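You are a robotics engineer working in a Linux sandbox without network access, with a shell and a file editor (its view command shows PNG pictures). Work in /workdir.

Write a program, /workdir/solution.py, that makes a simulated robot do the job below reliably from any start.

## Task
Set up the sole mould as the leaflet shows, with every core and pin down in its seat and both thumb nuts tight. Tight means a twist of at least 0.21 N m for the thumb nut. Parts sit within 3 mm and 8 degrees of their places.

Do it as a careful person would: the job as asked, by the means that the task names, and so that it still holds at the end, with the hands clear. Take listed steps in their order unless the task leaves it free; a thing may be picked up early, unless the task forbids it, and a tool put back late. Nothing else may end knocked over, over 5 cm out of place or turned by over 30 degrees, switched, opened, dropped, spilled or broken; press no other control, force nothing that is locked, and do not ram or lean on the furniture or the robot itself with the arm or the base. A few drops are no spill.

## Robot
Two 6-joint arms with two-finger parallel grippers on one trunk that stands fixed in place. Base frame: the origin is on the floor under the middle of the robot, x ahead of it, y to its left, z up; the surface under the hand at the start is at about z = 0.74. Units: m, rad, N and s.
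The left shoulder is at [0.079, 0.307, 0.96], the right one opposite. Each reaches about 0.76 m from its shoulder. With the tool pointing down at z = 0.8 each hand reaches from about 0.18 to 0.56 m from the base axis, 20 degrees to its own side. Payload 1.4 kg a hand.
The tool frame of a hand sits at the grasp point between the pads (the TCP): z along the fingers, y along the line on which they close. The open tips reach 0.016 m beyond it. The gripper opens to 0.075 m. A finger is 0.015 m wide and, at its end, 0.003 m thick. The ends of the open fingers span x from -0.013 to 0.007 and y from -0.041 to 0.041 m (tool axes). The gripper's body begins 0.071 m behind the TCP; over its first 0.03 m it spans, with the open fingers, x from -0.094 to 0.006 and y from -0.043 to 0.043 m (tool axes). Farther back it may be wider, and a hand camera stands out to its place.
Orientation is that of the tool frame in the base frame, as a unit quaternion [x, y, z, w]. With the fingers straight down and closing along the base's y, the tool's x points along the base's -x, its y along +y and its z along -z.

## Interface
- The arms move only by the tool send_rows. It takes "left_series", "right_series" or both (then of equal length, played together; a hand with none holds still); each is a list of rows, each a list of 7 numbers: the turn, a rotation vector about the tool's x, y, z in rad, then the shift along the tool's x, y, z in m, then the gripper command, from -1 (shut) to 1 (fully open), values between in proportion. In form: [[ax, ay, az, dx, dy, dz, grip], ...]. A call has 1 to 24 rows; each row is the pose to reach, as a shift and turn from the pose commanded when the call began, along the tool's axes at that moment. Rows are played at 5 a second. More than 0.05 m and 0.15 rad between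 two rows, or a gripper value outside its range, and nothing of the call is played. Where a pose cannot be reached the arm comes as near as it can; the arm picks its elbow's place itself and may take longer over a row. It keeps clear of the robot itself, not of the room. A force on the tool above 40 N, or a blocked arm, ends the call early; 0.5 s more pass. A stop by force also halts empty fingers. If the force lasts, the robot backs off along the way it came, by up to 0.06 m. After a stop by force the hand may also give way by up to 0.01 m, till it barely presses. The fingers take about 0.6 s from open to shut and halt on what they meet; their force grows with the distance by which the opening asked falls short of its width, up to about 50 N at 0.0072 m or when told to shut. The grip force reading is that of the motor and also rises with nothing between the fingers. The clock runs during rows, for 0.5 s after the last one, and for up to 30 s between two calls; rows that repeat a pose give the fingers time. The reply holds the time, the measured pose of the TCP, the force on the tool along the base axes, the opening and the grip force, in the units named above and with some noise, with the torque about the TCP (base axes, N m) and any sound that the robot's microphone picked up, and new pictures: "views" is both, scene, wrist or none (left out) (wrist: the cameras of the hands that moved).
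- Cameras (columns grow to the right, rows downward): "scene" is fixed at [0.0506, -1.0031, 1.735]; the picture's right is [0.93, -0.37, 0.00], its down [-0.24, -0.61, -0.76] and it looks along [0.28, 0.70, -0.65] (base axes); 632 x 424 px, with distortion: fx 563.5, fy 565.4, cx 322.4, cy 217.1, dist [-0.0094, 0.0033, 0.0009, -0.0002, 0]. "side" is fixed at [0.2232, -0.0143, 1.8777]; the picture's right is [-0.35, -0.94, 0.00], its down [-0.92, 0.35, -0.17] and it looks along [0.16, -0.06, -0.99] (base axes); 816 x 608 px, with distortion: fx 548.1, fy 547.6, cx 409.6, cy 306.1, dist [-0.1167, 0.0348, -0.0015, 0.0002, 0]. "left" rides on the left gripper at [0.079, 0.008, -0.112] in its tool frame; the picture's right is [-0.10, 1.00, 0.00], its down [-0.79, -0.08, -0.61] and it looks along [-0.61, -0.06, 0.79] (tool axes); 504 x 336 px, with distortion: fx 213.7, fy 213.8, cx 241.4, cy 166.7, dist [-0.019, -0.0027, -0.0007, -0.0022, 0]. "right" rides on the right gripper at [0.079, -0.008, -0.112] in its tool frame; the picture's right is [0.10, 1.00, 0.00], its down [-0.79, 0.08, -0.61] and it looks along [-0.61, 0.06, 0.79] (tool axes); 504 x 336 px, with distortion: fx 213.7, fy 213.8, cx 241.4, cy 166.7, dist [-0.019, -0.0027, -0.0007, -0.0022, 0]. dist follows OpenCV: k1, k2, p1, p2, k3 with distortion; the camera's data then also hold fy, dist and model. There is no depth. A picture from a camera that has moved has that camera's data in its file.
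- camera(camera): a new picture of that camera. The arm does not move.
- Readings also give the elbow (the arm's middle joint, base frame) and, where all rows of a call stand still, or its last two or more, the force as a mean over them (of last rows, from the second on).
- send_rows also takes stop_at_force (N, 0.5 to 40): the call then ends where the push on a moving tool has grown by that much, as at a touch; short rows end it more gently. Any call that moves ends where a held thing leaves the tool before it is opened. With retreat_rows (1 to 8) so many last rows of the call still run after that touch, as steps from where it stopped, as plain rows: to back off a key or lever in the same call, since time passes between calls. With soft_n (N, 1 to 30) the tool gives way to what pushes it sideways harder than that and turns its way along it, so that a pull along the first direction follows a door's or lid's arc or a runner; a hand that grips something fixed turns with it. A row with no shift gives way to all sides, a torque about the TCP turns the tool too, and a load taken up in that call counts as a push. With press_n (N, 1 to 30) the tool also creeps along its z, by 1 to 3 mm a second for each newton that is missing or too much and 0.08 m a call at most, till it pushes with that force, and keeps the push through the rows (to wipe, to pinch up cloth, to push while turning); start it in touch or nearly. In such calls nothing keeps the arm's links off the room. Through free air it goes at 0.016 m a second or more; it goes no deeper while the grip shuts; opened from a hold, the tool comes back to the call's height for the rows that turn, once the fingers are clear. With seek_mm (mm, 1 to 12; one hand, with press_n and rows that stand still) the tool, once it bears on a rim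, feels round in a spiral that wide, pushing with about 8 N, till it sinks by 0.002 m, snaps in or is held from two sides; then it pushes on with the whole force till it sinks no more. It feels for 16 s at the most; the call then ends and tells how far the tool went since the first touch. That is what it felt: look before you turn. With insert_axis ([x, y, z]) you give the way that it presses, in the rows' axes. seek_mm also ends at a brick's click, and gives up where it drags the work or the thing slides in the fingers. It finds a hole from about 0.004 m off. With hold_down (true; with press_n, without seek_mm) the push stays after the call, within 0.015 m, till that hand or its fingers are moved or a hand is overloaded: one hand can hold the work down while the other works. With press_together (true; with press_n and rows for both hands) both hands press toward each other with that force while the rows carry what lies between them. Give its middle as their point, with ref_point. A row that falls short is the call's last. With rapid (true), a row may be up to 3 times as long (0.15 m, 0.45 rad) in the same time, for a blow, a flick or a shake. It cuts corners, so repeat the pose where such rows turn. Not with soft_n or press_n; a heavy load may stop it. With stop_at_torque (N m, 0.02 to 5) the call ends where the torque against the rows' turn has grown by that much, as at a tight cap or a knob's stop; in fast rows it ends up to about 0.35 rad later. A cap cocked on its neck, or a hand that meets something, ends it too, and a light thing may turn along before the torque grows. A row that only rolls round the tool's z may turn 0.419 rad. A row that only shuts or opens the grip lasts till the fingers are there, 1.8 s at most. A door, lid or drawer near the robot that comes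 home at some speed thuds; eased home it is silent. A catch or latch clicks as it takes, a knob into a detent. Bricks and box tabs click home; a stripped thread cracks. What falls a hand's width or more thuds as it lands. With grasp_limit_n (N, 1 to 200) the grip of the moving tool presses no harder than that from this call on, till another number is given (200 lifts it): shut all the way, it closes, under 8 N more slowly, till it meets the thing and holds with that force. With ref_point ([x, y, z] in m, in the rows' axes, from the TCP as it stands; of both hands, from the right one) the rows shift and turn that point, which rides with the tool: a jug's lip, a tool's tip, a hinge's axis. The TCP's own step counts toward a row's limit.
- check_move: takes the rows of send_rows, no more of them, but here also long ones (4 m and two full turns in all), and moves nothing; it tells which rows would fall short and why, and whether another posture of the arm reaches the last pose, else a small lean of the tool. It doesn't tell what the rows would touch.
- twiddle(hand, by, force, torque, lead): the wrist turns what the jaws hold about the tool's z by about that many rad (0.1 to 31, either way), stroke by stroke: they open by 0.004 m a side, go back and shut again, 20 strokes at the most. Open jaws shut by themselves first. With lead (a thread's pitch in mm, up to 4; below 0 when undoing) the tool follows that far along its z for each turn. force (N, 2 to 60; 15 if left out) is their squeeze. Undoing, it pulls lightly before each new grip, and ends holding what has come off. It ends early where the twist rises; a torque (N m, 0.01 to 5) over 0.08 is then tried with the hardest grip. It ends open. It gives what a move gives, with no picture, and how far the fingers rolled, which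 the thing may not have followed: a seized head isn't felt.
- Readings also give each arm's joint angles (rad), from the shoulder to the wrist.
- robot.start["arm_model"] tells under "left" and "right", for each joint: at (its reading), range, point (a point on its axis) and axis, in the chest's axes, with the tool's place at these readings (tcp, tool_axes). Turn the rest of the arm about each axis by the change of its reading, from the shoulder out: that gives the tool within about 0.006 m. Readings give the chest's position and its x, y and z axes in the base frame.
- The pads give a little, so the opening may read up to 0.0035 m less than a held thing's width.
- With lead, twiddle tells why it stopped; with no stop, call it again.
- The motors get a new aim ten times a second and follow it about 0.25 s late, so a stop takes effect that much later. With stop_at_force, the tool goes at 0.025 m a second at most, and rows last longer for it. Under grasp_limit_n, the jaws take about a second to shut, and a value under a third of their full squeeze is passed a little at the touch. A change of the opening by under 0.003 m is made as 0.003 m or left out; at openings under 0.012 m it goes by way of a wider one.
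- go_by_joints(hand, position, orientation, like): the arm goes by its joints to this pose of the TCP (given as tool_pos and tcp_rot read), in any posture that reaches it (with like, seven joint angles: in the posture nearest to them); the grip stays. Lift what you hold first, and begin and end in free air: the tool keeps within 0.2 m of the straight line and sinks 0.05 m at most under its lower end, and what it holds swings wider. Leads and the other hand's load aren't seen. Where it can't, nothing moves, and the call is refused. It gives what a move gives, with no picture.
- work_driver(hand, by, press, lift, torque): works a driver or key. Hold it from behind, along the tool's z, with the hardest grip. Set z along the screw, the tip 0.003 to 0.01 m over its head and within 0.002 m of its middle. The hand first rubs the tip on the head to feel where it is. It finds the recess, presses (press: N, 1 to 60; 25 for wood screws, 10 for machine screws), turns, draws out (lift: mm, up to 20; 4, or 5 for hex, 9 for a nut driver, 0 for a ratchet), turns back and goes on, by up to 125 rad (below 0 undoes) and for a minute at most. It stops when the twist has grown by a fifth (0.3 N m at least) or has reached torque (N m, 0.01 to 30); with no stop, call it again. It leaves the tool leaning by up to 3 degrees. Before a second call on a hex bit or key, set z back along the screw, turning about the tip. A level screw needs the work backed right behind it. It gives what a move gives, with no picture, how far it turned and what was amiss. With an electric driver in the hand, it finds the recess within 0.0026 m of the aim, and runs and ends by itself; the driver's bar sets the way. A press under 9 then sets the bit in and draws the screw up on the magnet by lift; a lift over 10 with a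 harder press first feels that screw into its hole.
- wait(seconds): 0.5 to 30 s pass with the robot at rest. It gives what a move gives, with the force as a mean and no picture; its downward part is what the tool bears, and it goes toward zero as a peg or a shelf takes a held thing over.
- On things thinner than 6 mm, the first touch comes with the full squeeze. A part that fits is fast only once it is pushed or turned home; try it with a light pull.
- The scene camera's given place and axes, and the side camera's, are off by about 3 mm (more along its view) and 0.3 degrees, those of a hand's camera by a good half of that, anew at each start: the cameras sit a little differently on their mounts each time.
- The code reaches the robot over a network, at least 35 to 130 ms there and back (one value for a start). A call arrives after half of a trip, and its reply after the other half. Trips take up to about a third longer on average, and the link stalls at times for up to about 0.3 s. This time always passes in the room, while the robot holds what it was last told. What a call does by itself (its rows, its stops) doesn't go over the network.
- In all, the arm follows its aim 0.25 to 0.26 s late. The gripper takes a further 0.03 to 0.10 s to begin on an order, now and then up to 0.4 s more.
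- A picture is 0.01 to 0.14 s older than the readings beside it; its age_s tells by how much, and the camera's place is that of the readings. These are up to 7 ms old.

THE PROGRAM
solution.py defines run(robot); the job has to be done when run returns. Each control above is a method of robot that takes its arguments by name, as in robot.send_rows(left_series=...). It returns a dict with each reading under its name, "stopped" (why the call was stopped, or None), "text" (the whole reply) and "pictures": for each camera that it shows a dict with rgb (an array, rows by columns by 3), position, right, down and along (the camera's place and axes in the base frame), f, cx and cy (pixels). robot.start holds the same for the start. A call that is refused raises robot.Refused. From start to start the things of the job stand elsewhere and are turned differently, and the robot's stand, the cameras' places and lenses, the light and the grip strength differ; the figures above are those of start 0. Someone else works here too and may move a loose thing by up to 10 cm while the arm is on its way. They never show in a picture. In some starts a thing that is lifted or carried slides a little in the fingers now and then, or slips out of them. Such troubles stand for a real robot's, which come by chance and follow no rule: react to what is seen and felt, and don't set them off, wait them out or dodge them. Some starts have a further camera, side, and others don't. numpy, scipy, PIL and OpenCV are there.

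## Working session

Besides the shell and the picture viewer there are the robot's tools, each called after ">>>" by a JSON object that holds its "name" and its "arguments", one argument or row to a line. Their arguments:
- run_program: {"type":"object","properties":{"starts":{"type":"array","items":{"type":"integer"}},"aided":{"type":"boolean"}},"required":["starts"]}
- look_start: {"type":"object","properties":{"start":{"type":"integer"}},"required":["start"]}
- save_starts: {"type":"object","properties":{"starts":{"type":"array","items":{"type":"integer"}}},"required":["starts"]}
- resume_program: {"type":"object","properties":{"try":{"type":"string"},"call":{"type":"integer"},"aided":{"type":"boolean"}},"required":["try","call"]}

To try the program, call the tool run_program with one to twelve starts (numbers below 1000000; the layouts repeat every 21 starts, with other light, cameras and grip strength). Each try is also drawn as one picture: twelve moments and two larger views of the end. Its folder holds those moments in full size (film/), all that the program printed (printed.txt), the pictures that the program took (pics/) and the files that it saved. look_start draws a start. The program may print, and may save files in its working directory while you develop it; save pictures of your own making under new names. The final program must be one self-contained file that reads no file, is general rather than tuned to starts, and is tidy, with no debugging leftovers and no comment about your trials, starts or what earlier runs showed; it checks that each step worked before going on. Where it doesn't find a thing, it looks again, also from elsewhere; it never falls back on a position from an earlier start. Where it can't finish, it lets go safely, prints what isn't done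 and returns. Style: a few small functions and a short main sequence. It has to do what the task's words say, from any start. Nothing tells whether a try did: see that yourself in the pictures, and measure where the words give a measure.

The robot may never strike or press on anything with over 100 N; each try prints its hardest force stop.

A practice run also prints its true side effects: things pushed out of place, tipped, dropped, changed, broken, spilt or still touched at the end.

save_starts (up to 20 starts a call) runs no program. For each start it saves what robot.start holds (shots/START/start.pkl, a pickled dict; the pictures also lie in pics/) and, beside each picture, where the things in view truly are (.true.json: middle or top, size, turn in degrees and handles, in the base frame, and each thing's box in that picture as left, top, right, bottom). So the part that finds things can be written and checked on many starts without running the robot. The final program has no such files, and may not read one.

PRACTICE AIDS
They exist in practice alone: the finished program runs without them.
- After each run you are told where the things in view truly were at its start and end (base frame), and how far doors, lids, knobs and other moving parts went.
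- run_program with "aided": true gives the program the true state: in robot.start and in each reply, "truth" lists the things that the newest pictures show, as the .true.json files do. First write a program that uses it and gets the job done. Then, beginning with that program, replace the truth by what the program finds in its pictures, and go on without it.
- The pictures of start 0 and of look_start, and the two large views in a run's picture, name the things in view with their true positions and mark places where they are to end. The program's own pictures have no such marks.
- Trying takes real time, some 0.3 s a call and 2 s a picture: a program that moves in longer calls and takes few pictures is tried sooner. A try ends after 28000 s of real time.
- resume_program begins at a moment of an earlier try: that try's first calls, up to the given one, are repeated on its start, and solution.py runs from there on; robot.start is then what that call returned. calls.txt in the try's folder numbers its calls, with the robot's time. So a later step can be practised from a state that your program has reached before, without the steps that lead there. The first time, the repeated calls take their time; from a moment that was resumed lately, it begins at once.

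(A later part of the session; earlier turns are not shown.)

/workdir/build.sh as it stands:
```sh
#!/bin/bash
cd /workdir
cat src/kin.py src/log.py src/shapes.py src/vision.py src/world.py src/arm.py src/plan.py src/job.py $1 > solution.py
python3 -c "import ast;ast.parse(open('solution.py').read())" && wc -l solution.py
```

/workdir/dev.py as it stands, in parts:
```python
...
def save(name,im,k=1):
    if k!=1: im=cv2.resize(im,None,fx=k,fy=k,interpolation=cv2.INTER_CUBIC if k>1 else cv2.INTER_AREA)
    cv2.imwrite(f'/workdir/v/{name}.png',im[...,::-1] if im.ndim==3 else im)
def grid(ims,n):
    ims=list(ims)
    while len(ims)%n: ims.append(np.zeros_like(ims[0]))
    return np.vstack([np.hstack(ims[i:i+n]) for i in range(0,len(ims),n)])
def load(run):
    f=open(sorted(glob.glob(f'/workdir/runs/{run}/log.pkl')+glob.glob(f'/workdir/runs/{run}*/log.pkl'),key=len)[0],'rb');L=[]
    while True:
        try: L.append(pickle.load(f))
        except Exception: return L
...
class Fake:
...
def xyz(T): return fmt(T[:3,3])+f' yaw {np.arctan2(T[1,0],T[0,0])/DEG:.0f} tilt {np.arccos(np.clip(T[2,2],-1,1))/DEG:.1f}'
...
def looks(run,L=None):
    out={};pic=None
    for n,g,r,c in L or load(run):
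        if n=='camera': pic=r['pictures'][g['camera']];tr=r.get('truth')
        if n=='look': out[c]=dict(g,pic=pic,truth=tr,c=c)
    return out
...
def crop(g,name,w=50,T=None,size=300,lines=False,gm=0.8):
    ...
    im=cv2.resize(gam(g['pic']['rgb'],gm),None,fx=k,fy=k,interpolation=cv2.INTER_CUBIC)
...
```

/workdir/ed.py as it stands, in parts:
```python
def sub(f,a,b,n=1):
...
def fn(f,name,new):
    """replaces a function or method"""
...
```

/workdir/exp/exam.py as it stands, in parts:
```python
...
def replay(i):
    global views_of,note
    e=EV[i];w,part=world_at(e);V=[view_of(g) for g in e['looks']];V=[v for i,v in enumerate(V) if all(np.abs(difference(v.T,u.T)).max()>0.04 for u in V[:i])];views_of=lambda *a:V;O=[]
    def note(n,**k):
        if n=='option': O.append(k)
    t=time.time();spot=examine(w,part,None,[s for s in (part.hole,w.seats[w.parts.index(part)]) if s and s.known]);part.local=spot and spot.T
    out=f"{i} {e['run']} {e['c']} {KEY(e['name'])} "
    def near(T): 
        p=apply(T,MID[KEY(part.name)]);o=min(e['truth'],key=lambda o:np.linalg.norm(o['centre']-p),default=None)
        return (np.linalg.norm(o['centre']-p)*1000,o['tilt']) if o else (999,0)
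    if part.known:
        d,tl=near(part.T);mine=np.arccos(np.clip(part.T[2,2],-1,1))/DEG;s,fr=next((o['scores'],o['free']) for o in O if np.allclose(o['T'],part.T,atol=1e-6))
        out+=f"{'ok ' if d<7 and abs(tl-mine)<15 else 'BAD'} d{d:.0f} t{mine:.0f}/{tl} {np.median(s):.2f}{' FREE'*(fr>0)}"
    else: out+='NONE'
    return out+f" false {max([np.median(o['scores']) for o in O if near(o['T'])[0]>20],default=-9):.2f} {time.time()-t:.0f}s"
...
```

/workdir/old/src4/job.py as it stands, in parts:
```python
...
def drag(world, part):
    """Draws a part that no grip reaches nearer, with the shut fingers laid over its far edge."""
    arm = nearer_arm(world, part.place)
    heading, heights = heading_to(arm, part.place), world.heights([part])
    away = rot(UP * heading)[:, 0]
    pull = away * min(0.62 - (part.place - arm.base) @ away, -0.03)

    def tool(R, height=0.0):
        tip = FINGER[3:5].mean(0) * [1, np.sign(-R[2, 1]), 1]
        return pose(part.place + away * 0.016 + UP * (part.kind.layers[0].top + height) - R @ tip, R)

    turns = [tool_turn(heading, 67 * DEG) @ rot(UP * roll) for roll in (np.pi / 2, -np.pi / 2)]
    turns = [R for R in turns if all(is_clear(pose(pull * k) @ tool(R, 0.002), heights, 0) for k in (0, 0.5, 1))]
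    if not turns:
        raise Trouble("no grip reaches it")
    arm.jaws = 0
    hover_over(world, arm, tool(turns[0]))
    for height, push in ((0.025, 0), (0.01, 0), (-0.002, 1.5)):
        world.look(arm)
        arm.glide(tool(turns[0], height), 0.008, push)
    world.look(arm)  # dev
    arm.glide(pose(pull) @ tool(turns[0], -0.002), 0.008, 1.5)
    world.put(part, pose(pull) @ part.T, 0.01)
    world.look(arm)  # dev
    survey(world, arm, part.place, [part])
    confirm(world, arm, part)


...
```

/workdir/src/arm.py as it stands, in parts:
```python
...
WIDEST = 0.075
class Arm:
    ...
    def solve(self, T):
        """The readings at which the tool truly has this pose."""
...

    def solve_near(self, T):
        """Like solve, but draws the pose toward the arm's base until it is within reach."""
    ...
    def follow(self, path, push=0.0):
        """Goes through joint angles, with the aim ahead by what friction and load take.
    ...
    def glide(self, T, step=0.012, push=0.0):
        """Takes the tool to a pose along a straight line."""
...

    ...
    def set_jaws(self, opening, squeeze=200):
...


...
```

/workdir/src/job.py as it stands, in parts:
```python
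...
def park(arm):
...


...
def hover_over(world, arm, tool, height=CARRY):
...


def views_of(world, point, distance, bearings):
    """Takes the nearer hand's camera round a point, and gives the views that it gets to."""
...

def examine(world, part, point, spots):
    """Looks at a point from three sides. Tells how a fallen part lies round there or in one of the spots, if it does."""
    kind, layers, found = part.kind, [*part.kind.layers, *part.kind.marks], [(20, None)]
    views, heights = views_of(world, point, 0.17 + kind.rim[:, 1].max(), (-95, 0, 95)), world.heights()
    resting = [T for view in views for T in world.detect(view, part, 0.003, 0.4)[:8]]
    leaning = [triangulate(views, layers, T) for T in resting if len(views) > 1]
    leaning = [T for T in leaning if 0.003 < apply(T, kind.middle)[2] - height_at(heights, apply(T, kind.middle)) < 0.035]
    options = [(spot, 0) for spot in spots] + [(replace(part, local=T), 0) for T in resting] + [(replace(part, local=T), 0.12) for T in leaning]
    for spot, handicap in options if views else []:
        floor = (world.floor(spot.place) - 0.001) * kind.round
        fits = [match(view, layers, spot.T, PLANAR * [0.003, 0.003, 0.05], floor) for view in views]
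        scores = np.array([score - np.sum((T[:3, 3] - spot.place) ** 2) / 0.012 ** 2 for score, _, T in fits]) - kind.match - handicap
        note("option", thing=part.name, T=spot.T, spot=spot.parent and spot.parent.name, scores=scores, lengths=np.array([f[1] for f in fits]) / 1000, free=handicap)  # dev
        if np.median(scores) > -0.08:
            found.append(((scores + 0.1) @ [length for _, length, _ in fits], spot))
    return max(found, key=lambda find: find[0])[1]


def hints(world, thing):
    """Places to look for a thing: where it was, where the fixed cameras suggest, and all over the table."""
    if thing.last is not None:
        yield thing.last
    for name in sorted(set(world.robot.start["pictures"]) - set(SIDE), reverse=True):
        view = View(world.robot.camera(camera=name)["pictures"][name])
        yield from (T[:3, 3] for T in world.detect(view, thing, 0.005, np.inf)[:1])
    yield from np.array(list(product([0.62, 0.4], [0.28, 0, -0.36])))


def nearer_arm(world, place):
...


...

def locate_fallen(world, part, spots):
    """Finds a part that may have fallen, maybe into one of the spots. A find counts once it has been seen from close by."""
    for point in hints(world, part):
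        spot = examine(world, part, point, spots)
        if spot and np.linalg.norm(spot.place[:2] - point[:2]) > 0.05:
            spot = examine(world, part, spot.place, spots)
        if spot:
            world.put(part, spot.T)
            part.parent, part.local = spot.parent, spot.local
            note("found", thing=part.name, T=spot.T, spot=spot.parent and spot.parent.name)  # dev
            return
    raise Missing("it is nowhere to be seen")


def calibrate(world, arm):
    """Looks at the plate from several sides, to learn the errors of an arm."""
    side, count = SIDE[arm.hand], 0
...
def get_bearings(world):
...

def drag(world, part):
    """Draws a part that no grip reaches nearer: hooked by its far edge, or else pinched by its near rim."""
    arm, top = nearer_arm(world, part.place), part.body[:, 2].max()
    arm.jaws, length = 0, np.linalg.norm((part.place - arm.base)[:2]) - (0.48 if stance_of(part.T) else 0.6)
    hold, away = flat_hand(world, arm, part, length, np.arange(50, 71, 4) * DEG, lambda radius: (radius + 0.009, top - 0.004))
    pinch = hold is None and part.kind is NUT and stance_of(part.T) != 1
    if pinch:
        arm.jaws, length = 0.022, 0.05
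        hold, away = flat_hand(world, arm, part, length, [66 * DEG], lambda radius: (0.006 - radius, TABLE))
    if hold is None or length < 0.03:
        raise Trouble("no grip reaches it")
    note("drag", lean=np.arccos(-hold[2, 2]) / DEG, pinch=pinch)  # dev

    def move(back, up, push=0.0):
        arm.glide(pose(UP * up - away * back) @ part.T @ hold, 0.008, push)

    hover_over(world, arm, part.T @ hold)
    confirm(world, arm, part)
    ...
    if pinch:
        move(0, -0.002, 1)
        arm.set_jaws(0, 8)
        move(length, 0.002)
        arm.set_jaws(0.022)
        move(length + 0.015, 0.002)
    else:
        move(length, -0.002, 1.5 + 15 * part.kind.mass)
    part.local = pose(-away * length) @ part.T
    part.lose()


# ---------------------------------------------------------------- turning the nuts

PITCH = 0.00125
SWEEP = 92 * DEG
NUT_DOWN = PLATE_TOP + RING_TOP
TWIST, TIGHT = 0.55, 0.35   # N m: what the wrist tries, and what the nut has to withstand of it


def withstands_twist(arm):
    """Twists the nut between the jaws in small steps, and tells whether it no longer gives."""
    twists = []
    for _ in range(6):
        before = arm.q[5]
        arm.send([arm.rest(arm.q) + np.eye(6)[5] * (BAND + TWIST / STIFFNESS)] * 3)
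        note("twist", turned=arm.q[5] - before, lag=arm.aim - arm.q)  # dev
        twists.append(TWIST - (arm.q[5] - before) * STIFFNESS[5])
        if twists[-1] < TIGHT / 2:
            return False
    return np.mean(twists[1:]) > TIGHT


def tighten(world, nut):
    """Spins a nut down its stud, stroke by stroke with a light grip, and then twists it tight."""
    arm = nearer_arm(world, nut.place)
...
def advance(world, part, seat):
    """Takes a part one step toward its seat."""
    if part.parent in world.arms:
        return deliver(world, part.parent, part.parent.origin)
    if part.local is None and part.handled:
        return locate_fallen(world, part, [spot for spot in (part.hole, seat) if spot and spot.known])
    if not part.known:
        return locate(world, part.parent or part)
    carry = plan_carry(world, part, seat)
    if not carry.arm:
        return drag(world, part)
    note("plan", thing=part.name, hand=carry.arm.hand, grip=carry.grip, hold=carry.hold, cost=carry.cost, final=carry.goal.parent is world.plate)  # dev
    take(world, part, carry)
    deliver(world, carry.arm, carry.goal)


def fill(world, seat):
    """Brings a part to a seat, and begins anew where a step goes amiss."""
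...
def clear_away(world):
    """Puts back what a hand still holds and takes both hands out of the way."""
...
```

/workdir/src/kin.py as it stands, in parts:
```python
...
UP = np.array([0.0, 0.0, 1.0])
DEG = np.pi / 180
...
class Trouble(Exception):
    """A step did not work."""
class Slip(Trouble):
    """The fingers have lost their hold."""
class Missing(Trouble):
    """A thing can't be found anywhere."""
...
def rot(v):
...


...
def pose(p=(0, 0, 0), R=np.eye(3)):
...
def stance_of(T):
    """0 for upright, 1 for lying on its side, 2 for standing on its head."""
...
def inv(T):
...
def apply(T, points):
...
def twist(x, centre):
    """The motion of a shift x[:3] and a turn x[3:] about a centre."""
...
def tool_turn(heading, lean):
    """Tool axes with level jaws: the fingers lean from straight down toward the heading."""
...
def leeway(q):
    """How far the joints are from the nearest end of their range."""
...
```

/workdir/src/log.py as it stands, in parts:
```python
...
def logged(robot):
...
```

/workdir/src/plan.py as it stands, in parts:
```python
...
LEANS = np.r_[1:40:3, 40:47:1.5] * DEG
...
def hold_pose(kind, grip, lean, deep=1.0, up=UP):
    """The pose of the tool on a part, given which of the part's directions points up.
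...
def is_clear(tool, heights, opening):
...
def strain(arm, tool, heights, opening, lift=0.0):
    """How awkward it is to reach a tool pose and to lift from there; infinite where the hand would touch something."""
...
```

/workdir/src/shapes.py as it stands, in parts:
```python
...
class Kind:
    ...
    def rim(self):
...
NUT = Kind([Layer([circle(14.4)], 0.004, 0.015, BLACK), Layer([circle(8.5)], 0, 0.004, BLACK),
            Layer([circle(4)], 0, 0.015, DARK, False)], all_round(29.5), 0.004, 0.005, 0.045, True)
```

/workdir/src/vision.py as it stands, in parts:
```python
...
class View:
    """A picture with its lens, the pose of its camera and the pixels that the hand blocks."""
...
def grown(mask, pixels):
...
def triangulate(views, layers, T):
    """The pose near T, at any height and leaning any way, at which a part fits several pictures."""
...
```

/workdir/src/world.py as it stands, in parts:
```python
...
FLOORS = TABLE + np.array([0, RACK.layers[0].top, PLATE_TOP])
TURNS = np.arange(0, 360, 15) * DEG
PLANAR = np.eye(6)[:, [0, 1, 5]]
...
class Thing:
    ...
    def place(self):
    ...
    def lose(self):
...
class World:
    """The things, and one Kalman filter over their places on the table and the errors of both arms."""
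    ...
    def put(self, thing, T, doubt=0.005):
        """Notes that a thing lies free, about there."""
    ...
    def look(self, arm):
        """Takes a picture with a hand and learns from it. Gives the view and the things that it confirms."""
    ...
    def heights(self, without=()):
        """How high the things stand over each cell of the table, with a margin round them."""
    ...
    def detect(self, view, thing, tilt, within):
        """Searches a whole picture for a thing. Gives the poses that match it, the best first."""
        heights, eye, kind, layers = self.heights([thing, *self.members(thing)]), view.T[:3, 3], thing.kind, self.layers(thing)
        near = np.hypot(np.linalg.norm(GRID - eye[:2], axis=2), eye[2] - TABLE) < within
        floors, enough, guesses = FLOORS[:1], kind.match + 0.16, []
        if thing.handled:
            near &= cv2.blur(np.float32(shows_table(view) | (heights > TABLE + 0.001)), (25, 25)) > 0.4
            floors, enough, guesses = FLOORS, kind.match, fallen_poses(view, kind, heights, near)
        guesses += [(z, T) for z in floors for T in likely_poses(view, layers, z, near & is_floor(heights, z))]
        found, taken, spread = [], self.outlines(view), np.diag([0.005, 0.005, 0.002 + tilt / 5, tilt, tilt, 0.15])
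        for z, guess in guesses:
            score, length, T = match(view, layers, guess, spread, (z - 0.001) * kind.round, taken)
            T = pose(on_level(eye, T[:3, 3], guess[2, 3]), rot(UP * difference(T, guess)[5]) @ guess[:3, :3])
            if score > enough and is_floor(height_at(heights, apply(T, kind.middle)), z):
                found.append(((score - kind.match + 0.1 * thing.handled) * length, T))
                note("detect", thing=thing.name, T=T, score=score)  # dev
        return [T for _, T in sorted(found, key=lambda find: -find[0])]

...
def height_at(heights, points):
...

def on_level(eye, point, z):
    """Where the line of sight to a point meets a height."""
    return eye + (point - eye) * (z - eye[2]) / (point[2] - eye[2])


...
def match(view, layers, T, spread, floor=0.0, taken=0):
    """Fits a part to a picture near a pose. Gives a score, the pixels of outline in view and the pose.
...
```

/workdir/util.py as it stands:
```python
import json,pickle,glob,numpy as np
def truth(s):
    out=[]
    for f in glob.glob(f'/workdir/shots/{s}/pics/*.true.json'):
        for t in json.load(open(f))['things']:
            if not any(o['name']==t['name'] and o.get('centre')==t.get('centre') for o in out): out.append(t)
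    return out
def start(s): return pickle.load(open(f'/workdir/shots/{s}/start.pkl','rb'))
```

```bash
cd /workdir; cat >> dev.py <<'E'
def world_of(L,g):
    w=World(Fake(L[0][2]))
    for t in w.things:
        T=g['things'].get(t.name)
        if t.hole and T is not None and 'pin rack' in g['things'] and abs(T[2,3]-0.746)<1e-6: continue
        t.parent,t.local=None,T
    return w
def found_world(run,c):
    L=load(run);LK=looks(run,L);w=world_of(L,LK[max(k for k in LK if k<=c)])
    g=next(g for n,g,r,k in L if n=='found' and k==c);p=next(t for t in w.parts if t.name==g['thing']);w.put(p,g['T']);p.handled=True
    return w,p,LK
E
python3 - <<'E'
exec(open('dev.py').read())
ims=[]
for run,c in (('018_start6',683),('018_start19',359),('018_start19',379),('018_start31',475)):
    w,p,LK=found_world(run,c);print(p.name,xyz(p.T),'axis',p.T[:3,2])
    ims+=[crop(LK[k],p.name,70,p.T,280) for k in (c-4,c-2,c)]
    h=w.heights([p]);up=p.T[2,:3];n=[0,0,0]
    for grip in p.kind.grips:
        if abs(up[1]*np.cos(grip[2])-up[0]*np.sin(grip[2]))<0.55:
            for lean in np.r_[LEANS,-LEANS]:
                for deep,sl in ((1,0.018),(0.3,0.018),(0.6,0.008),(0.3,0.008)):
                    tool=p.T@hold_pose(p.kind,grip,lean,deep,up);a=is_clear(tool,h,grip[3]+sl);b=max(leeway(x.solve(tool)) for x in w.arms)>0.11
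                    n[0]+=a;n[1]+=b;n[2]+=a and b
                    if a and b and n[2]<6: print('  ok',grip[2]/DEG,lean/DEG,deep,sl)
    print(n)
save('a',grid(ims,6))
E
```

```text
sprue bush [620.6 -416.1 757.6] yaw 66 tilt 40.0 axis [ 0.5885 -0.2586  0.766 ]
  ok 239.99999999999997 44.5 1 0.018
  ok 239.99999999999997 44.5 0.3 0.018
  ok 239.99999999999997 44.5 0.6 0.008
  ok 239.99999999999997 44.5 0.3 0.008
  ok 239.99999999999997 46.0 1 0.018
[np.int64(1768), np.int64(153), np.int64(138)]
left size stamp [442.5 -453.0 768.2] yaw 137 tilt 90.0 axis [0.6784 0.7346 0.    ]
[np.int64(2), np.int64(877), np.int64(0)]
left strap pin of the left sole [474.1 -437.1 765.7] yaw 1 tilt 90.0 axis [ 0.0177 -0.9998  0.    ]
  ok 90.0 1.0 0.3 0.018
  ok 90.0 4.0 0.3 0.018
  ok 90.0 7.0 0.3 0.018
  ok 90.0 10.0 0.3 0.018
  ok 90.0 -1.0 0.3 0.018
[np.int64(21), np.int64(813), np.int64(7)]
right ring [546.9 -111.9 772.0] yaw -91 tilt 0.0 axis [0. 0. 1.]
[np.int64(0), np.int64(64), np.int64(0)]
```

View /workdir/v/a.png

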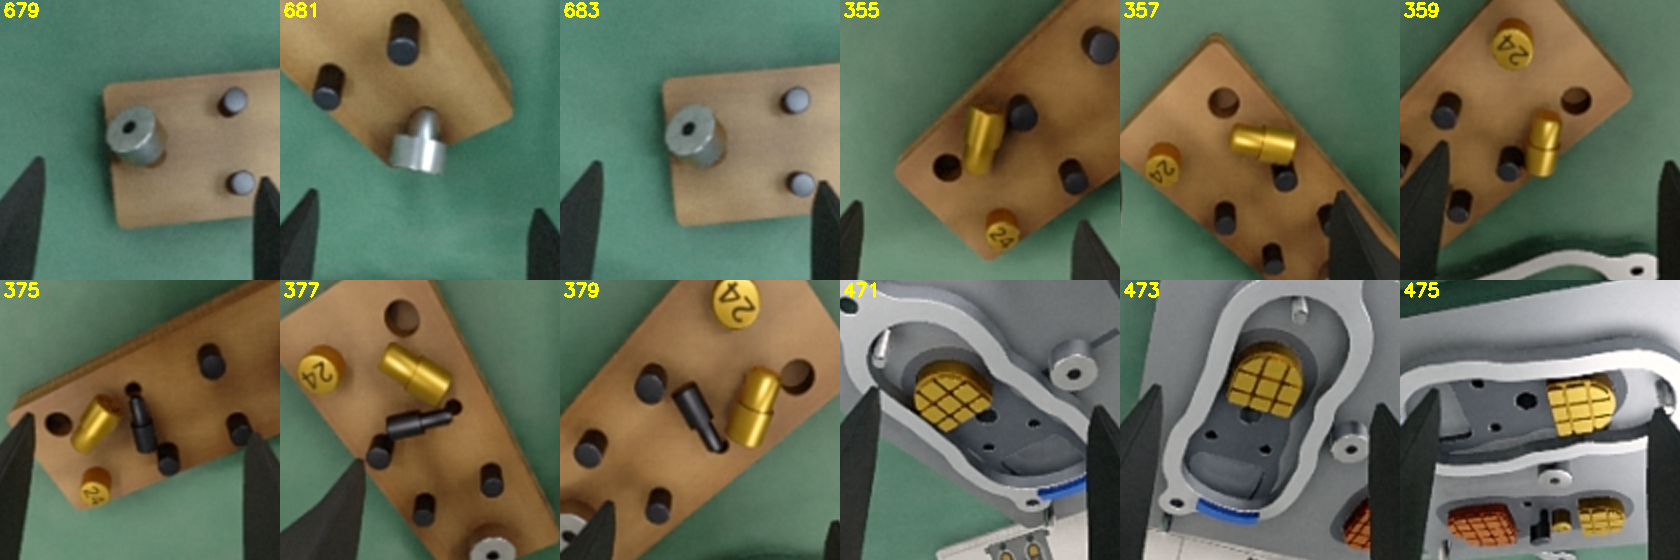

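```bash
cd /workdir; grep -c " ok " exp/base.txt; grep -v " ok " exp/base.txt | cut -c1-70 | column -c 220; python3 - <<'E'
exec(open('ed.py').read())
sub('world','''floors, enough, guesses = FLOORS, kind.match, fallen_poses''','''floors, enough, guesses = FLOORS, kind.match - 0.15, fallen_poses''')
sub('world','(score - kind.match + 0.1 * thing.handled) * length','(score - min(enough, kind.match)) * length')
fn('job','examine','''
def examine(world, part, point, spots):
    """Looks at a point from three sides, for a part that has fallen round there or into one of the spots.
    Gives the likeliest way that it lies, if any, and whether the views agree on it."""
    kind, layers, heights = part.kind, [*part.kind.layers, *part.kind.marks], world.heights()
    views = views_of(world, point, 0.17 + kind.rim[:, 1].max(), (-95, 0, 95))
    options, found = [(spot, kind.match) for spot in spots], [(False, 0, None)]
    for T in [T for view in views for T in world.detect(view, part, 0.003, 0.4)[:8]]:
        options.append((replace(part, local=T), kind.match))
        leaning = triangulate(views, layers, T)
        if len(views) > 1 and is_propped(heights, apply(leaning, kind.middle)):
            options.append((replace(part, local=leaning), kind.match + 0.12))
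    for spot, enough in options if views else []:
        floor = (world.floor(spot.place) - 0.001) * kind.round
        fits = [match(view, layers, spot.T, PLANAR * [0.003, 0.003, 0.05], floor) for view in views]
        scores = np.array([score - enough - np.sum((T[:3, 3] - spot.place) ** 2) / 0.012 ** 2 for score, _, T in fits])
        evidence = (scores + 0.1) * [length for _, length, _ in fits]
        note("option", thing=part.name, T=spot.T, spot=spot.parent and spot.parent.name, scores=scores, lengths=np.array([f[1] for f in fits]) / 1000, free=enough - kind.match)  # dev
        agreed = np.median(scores) > -0.08 and evidence.sum() > 20
        found.append((agreed, evidence.sum() if agreed else evidence.max(), spot))
    agreed, _, spot = max(found, key=lambda find: find[:2])
    return spot, agreed
''')
sub('world','''def on_level(''','''def is_propped(heights, point):
    """Tells whether the middle of a leaning part can be at a point: not inside a thing, nor in mid-air."""
    return height_at(-grown(-heights, 3), point) + 0.003 < point[2] < height_at(heights, point) + 0.035


def on_level(''')
fn('job','locate_fallen','''
def locate_fallen(world, part, spots):
    """Finds a part that may have fallen, maybe into one of the spots. A find counts once it has been seen from close by."""
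    for point in hints(world, part):
        for _ in range(3):
            spot, agreed = examine(world, part, point, spots)
            if not spot or np.linalg.norm(spot.place[:2] - point[:2]) < (0.05 if agreed else 0.02):
                break
            point = spot.place
        if agreed:
            world.put(part, spot.T)
            part.parent, part.local = spot.parent, spot.local
            note("found", thing=part.name, T=spot.T, spot=spot.parent and spot.parent.name)  # dev
            return
    raise Missing("it is nowhere to be seen")
''')
sub('job','''reverse=True):
        view = View(''','''reverse=True):
        for arm in world.arms:
            park(arm)
        view = View(''')
s=open('exp/exam.py').read()
s=s.replace("spot=examine(","spot,agreed=examine(").replace("""out+=f"{'ok ' if d<7 and abs(tl-mine)<15 else 'BAD'}""","""out+=f"{'lead' if not agreed else 'ok ' if d<7 and abs(tl-mine)<15 else 'BAD'}""")
open('exp/exam.py','w').write(s)
E
(OMP_NUM_THREADS=1 python3 exp/exam.py "" > exp/new.txt 2>&1 &) 
```

```text
139bash: column: command not found
```

```bash
cd /workdir; sleep 20; python3 - <<'E'
exec(open('ed.py').read())
sub('job','''def drag(world, part):
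    """Draws a part that no grip reaches nearer: hooked by its far edge, or else pinched by its near rim."""
    arm, top = nearer_arm(world, part.place), part.body[:, 2].max()
    arm.jaws, length = 0, np.linalg.norm((part.place - arm.base)[:2]) - (0.48 if stance_of(part.T) else 0.6)
''','''def drag(world, arm, part, length):
    """Draws a part that is too far off nearer: hooked by its far edge, or else pinched by its near rim."""
    arm.jaws, top = 0, part.body[:, 2].max()
''')
sub('job','if hold is None or length < 0.03:','if hold is None:')
sub('job','''    part.local = pose(-away * length) @ part.T
    part.lose()
''','''    part.local = pose(-away * length) @ part.T
    part.lose()


def shove(world, arm, part):
    """Pushes a part that is hemmed in toward open ground, with the fingers shut."""
    heights, body, middle = world.heights([part]), np.vstack([part.body, part.place]), apply(part.T, part.kind.middle)
    ways = []
    for way, heading, lean in product(TURNS, TURNS[::2], LEANS[[0, 7]]):
        along, R = rot(UP * way)[:, 0], tool_turn(heading, lean)
        tool = pose(middle + along * (((body - middle) @ along).min() - 0.01) - UP * 0.002 - R[:, 2] * 0.015, R)
        steps = np.linspace(0 * along, 0.05 * along, 6)
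        blocked = np.mean(height_at(heights, body + steps[:, None]) > body[:, 2] + 0.002)
        cost = 30 * blocked + 0.3 * along[0] + max(strain(arm, pose(step) @ tool, heights, 0) for step in steps)
        ways.append((cost, inv(part.T) @ tool, steps[-1]))
    cost, hold, shift = min(ways, key=lambda way: way[0])
    if cost == np.inf:
        raise Trouble("no grip reaches it")
    note("shove", shift=shift, cost=cost, tool=part.T @ hold)  # dev
    arm.jaws = 0
    hover_over(world, arm, part.T @ hold)
    for step in (UP * 0.025, 0 * UP, shift):
        world.look(arm)
        arm.glide(pose(step) @ part.T @ hold, 0.006)
    part.local = pose(shift) @ part.T
    part.lose()
''')
sub('job','''        return drag(world, part)
''','''        arm = nearer_arm(world, part.place)
        beyond = np.linalg.norm((part.place - arm.base)[:2]) - (0.48 if stance_of(part.T) else 0.6)
        return drag(world, arm, part, beyond) if beyond > 0.03 else shove(world, arm, part)
''')
E
grep -n "def drag" -A32 src/job.py | head -40
```

```text
373:def drag(world, arm, part, length):
374-    """Draws a part that is too far off nearer: hooked by its far edge, or else pinched by its near rim."""
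375-    arm.jaws, top = 0, part.body[:, 2].max()
376-    hold, away = flat_hand(world, arm, part, length, np.arange(50, 71, 4) * DEG, lambda radius: (radius + 0.009, top - 0.004))
377-    pinch = hold is None and part.kind is NUT and stance_of(part.T) != 1
378-    if pinch:
379-        arm.jaws, length = 0.022, 0.05
380-        hold, away = flat_hand(world, arm, part, length, [66 * DEG], lambda radius: (0.006 - radius, TABLE))
381-    if hold is None:
382-        raise Trouble("no grip reaches it")
383-    note("drag", lean=np.arccos(-hold[2, 2]) / DEG, pinch=pinch)  # dev
384-
385-    def move(back, up, push=0.0):
386-        arm.glide(pose(UP * up - away * back) @ part.T @ hold, 0.008, push)
387-
388-    hover_over(world, arm, part.T @ hold)
389-    confirm(world, arm, part)
390-    move(0.012 * pinch, 0.025)
391-    world.look(arm)
392-    move(0.012 * pinch, 0.01)
393-    move(0.012 * pinch, -0.002, 1.5)
394-    if pinch:
395-        move(0, -0.002, 1)
396-        arm.set_jaws(0, 8)
397-        move(length, 0.002)
398-        arm.set_jaws(0.022)
399-        move(length + 0.015, 0.002)
400-    else:
401-        move(length, -0.002, 1.5 + 15 * part.kind.mass)
402-    part.local = pose(-away * length) @ part.T
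403-    part.lose()
404-
405-
```

```bash
cd /workdir; python3 - <<'E'
exec(open('ed.py').read())
sub('job','''def drag(world, arm, part, length):
    """Draws a part that is too far off nearer: hooked by its far edge, or else pinched by its near rim."""
    arm.jaws, top = 0, part.body[:, 2].max()
''','''def drag(world, part):
    """Draws a part that no grip reaches nearer: hooked by its far edge, or else pinched by its near rim."""
    arm, top = nearer_arm(world, part.place), part.body[:, 2].max()
    arm.jaws, length = 0, np.linalg.norm((part.place - arm.base)[:2]) - (0.48 if stance_of(part.T) else 0.6)
''')
sub('job','''    if hold is None:
        raise Trouble("no grip reaches it")''','''    if hold is None or length < 0.03:
        return shove(world, arm, part)''')
sub('job','''        arm = nearer_arm(world, part.place)
        beyond = np.linalg.norm((part.place - arm.base)[:2]) - (0.48 if stance_of(part.T) else 0.6)
        return drag(world, arm, part, beyond) if beyond > 0.03 else shove(world, arm, part)
''','''        return drag(world, part)
''')
E
python3 - <<'E'
exec(open('dev.py').read())
class Done(Exception): pass
def note(n,**k):
    if n in('shove','drag'):
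        print(n,{a:(xyz(b) if getattr(b,'shape',0)==(4,4) else b) for a,b in k.items()});raise Done
for run,c in (('018_start6',683),('018_start19',359),('018_start19',379),('018_start31',475)):
    w,p,LK=found_world(run,c);t=time.time();print(xyz(p.T))
    try: drag(w,p)
    except (Done,Trouble) as e: print(repr(e),time.time()-t)
E
```

```text
[620.6 -416.1 757.6] yaw 66 tilt 40.0
Trouble('no grip reaches it') 0.9942636489868164
[442.5 -453.0 768.2] yaw 137 tilt 90.0
shove {'shift': array([-0.0354, -0.0354,  0.    ]), 'cost': np.float64(0.6762285505603167), 'tool': '[464.9 -427.4 780.1] yaw -150 tilt 158.0'}
Done() 3.3853278160095215
[474.1 -437.1 765.7] yaw 1 tilt 90.0
shove {'shift': array([0.0129, 0.0483, 0.    ]), 'cost': np.float64(0.6178954675188106), 'tool': '[468.8 -471.9 777.6] yaw 90 tilt 158.0'}
Done() 2.5040671825408936
[546.9 -111.9 772.0] yaw -91 tilt 0.0
shove {'shift': array([ 0.0483, -0.0129,  0.    ]), 'cost': np.float64(0.9108148935338273), 'tool': '[420.8 -82.2 791.7] yaw -150 tilt 158.0'}
Done() 2.293834686279297
```

```bash
cd /workdir; python3 - <<'E'
exec(open('ed.py').read())
sub('job','LEANS[[0, 7]]','LEANS[[0, 7, -1]]')
E
cat > exp/e10.py <<'E'

def run(robot):
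    global take, tighten, flat_hand
    robot = logged(robot)
    world = World(robot)
    get_bearings(world)
    rng = np.random.default_rng(int(abs(world.plate.place[0]) * 1e9) % 100000)
    real_take, real_flat, drops = take, flat_hand, [None]
    tighten = lambda world, part: None

    def flat_hand(world, arm, part, length, leans, tip):
        if len(leans) > 1 and length > 0.115 and part.kind is NUT and stance_of(part.T) == 0:
            return None, None
        return real_flat(world, arm, part, length, leans, tip)

    def take(world, part, carry):
        how, drops[0] = drops[0], None
        real_take(world, part, carry)
        arm = carry.arm
        if how == "here":
            arm.glide(twist(np.r_[rng.uniform(-0.008, 0.008, 2), rng.uniform(-0.03, 0.005), rng.uniform(-0.15, 0.15, 3)], arm.place) @ arm.T)
            arm.held = None
            arm.set_jaws(WIDEST)
        if how == "swing":
            goal = pose((carry.goal.place - arm.place) * [1, 1, 0] * rng.uniform(0.3, 0.5)) @ arm.T
            arm.held, arm.jaws = None, WIDEST
            arm.follow([arm.q + (arm.solve_near(goal) - arm.q) * k for k in np.linspace(0.15, 1, 6)])
        if how:
            raise Slip("dropped")

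    for k in (4, 5, 6, 7, 8, 10, 13, 14):
        drops[0] = rng.choice(["here", "here", "swing"])
        try:
            fill(world, world.seats[k])
            print(world.seats[k].name, "done")
        except Trouble as t:
            print(world.seats[k].name, "FAILED", t)
            clear_away(world)
E
./build.sh exp/e10.py; rm -rf runs/00[3-9]_* runs/01[0-3]_*; wc -l exp/new.txt
```

```text
1821 solution.py
8 exp/new.txt
```

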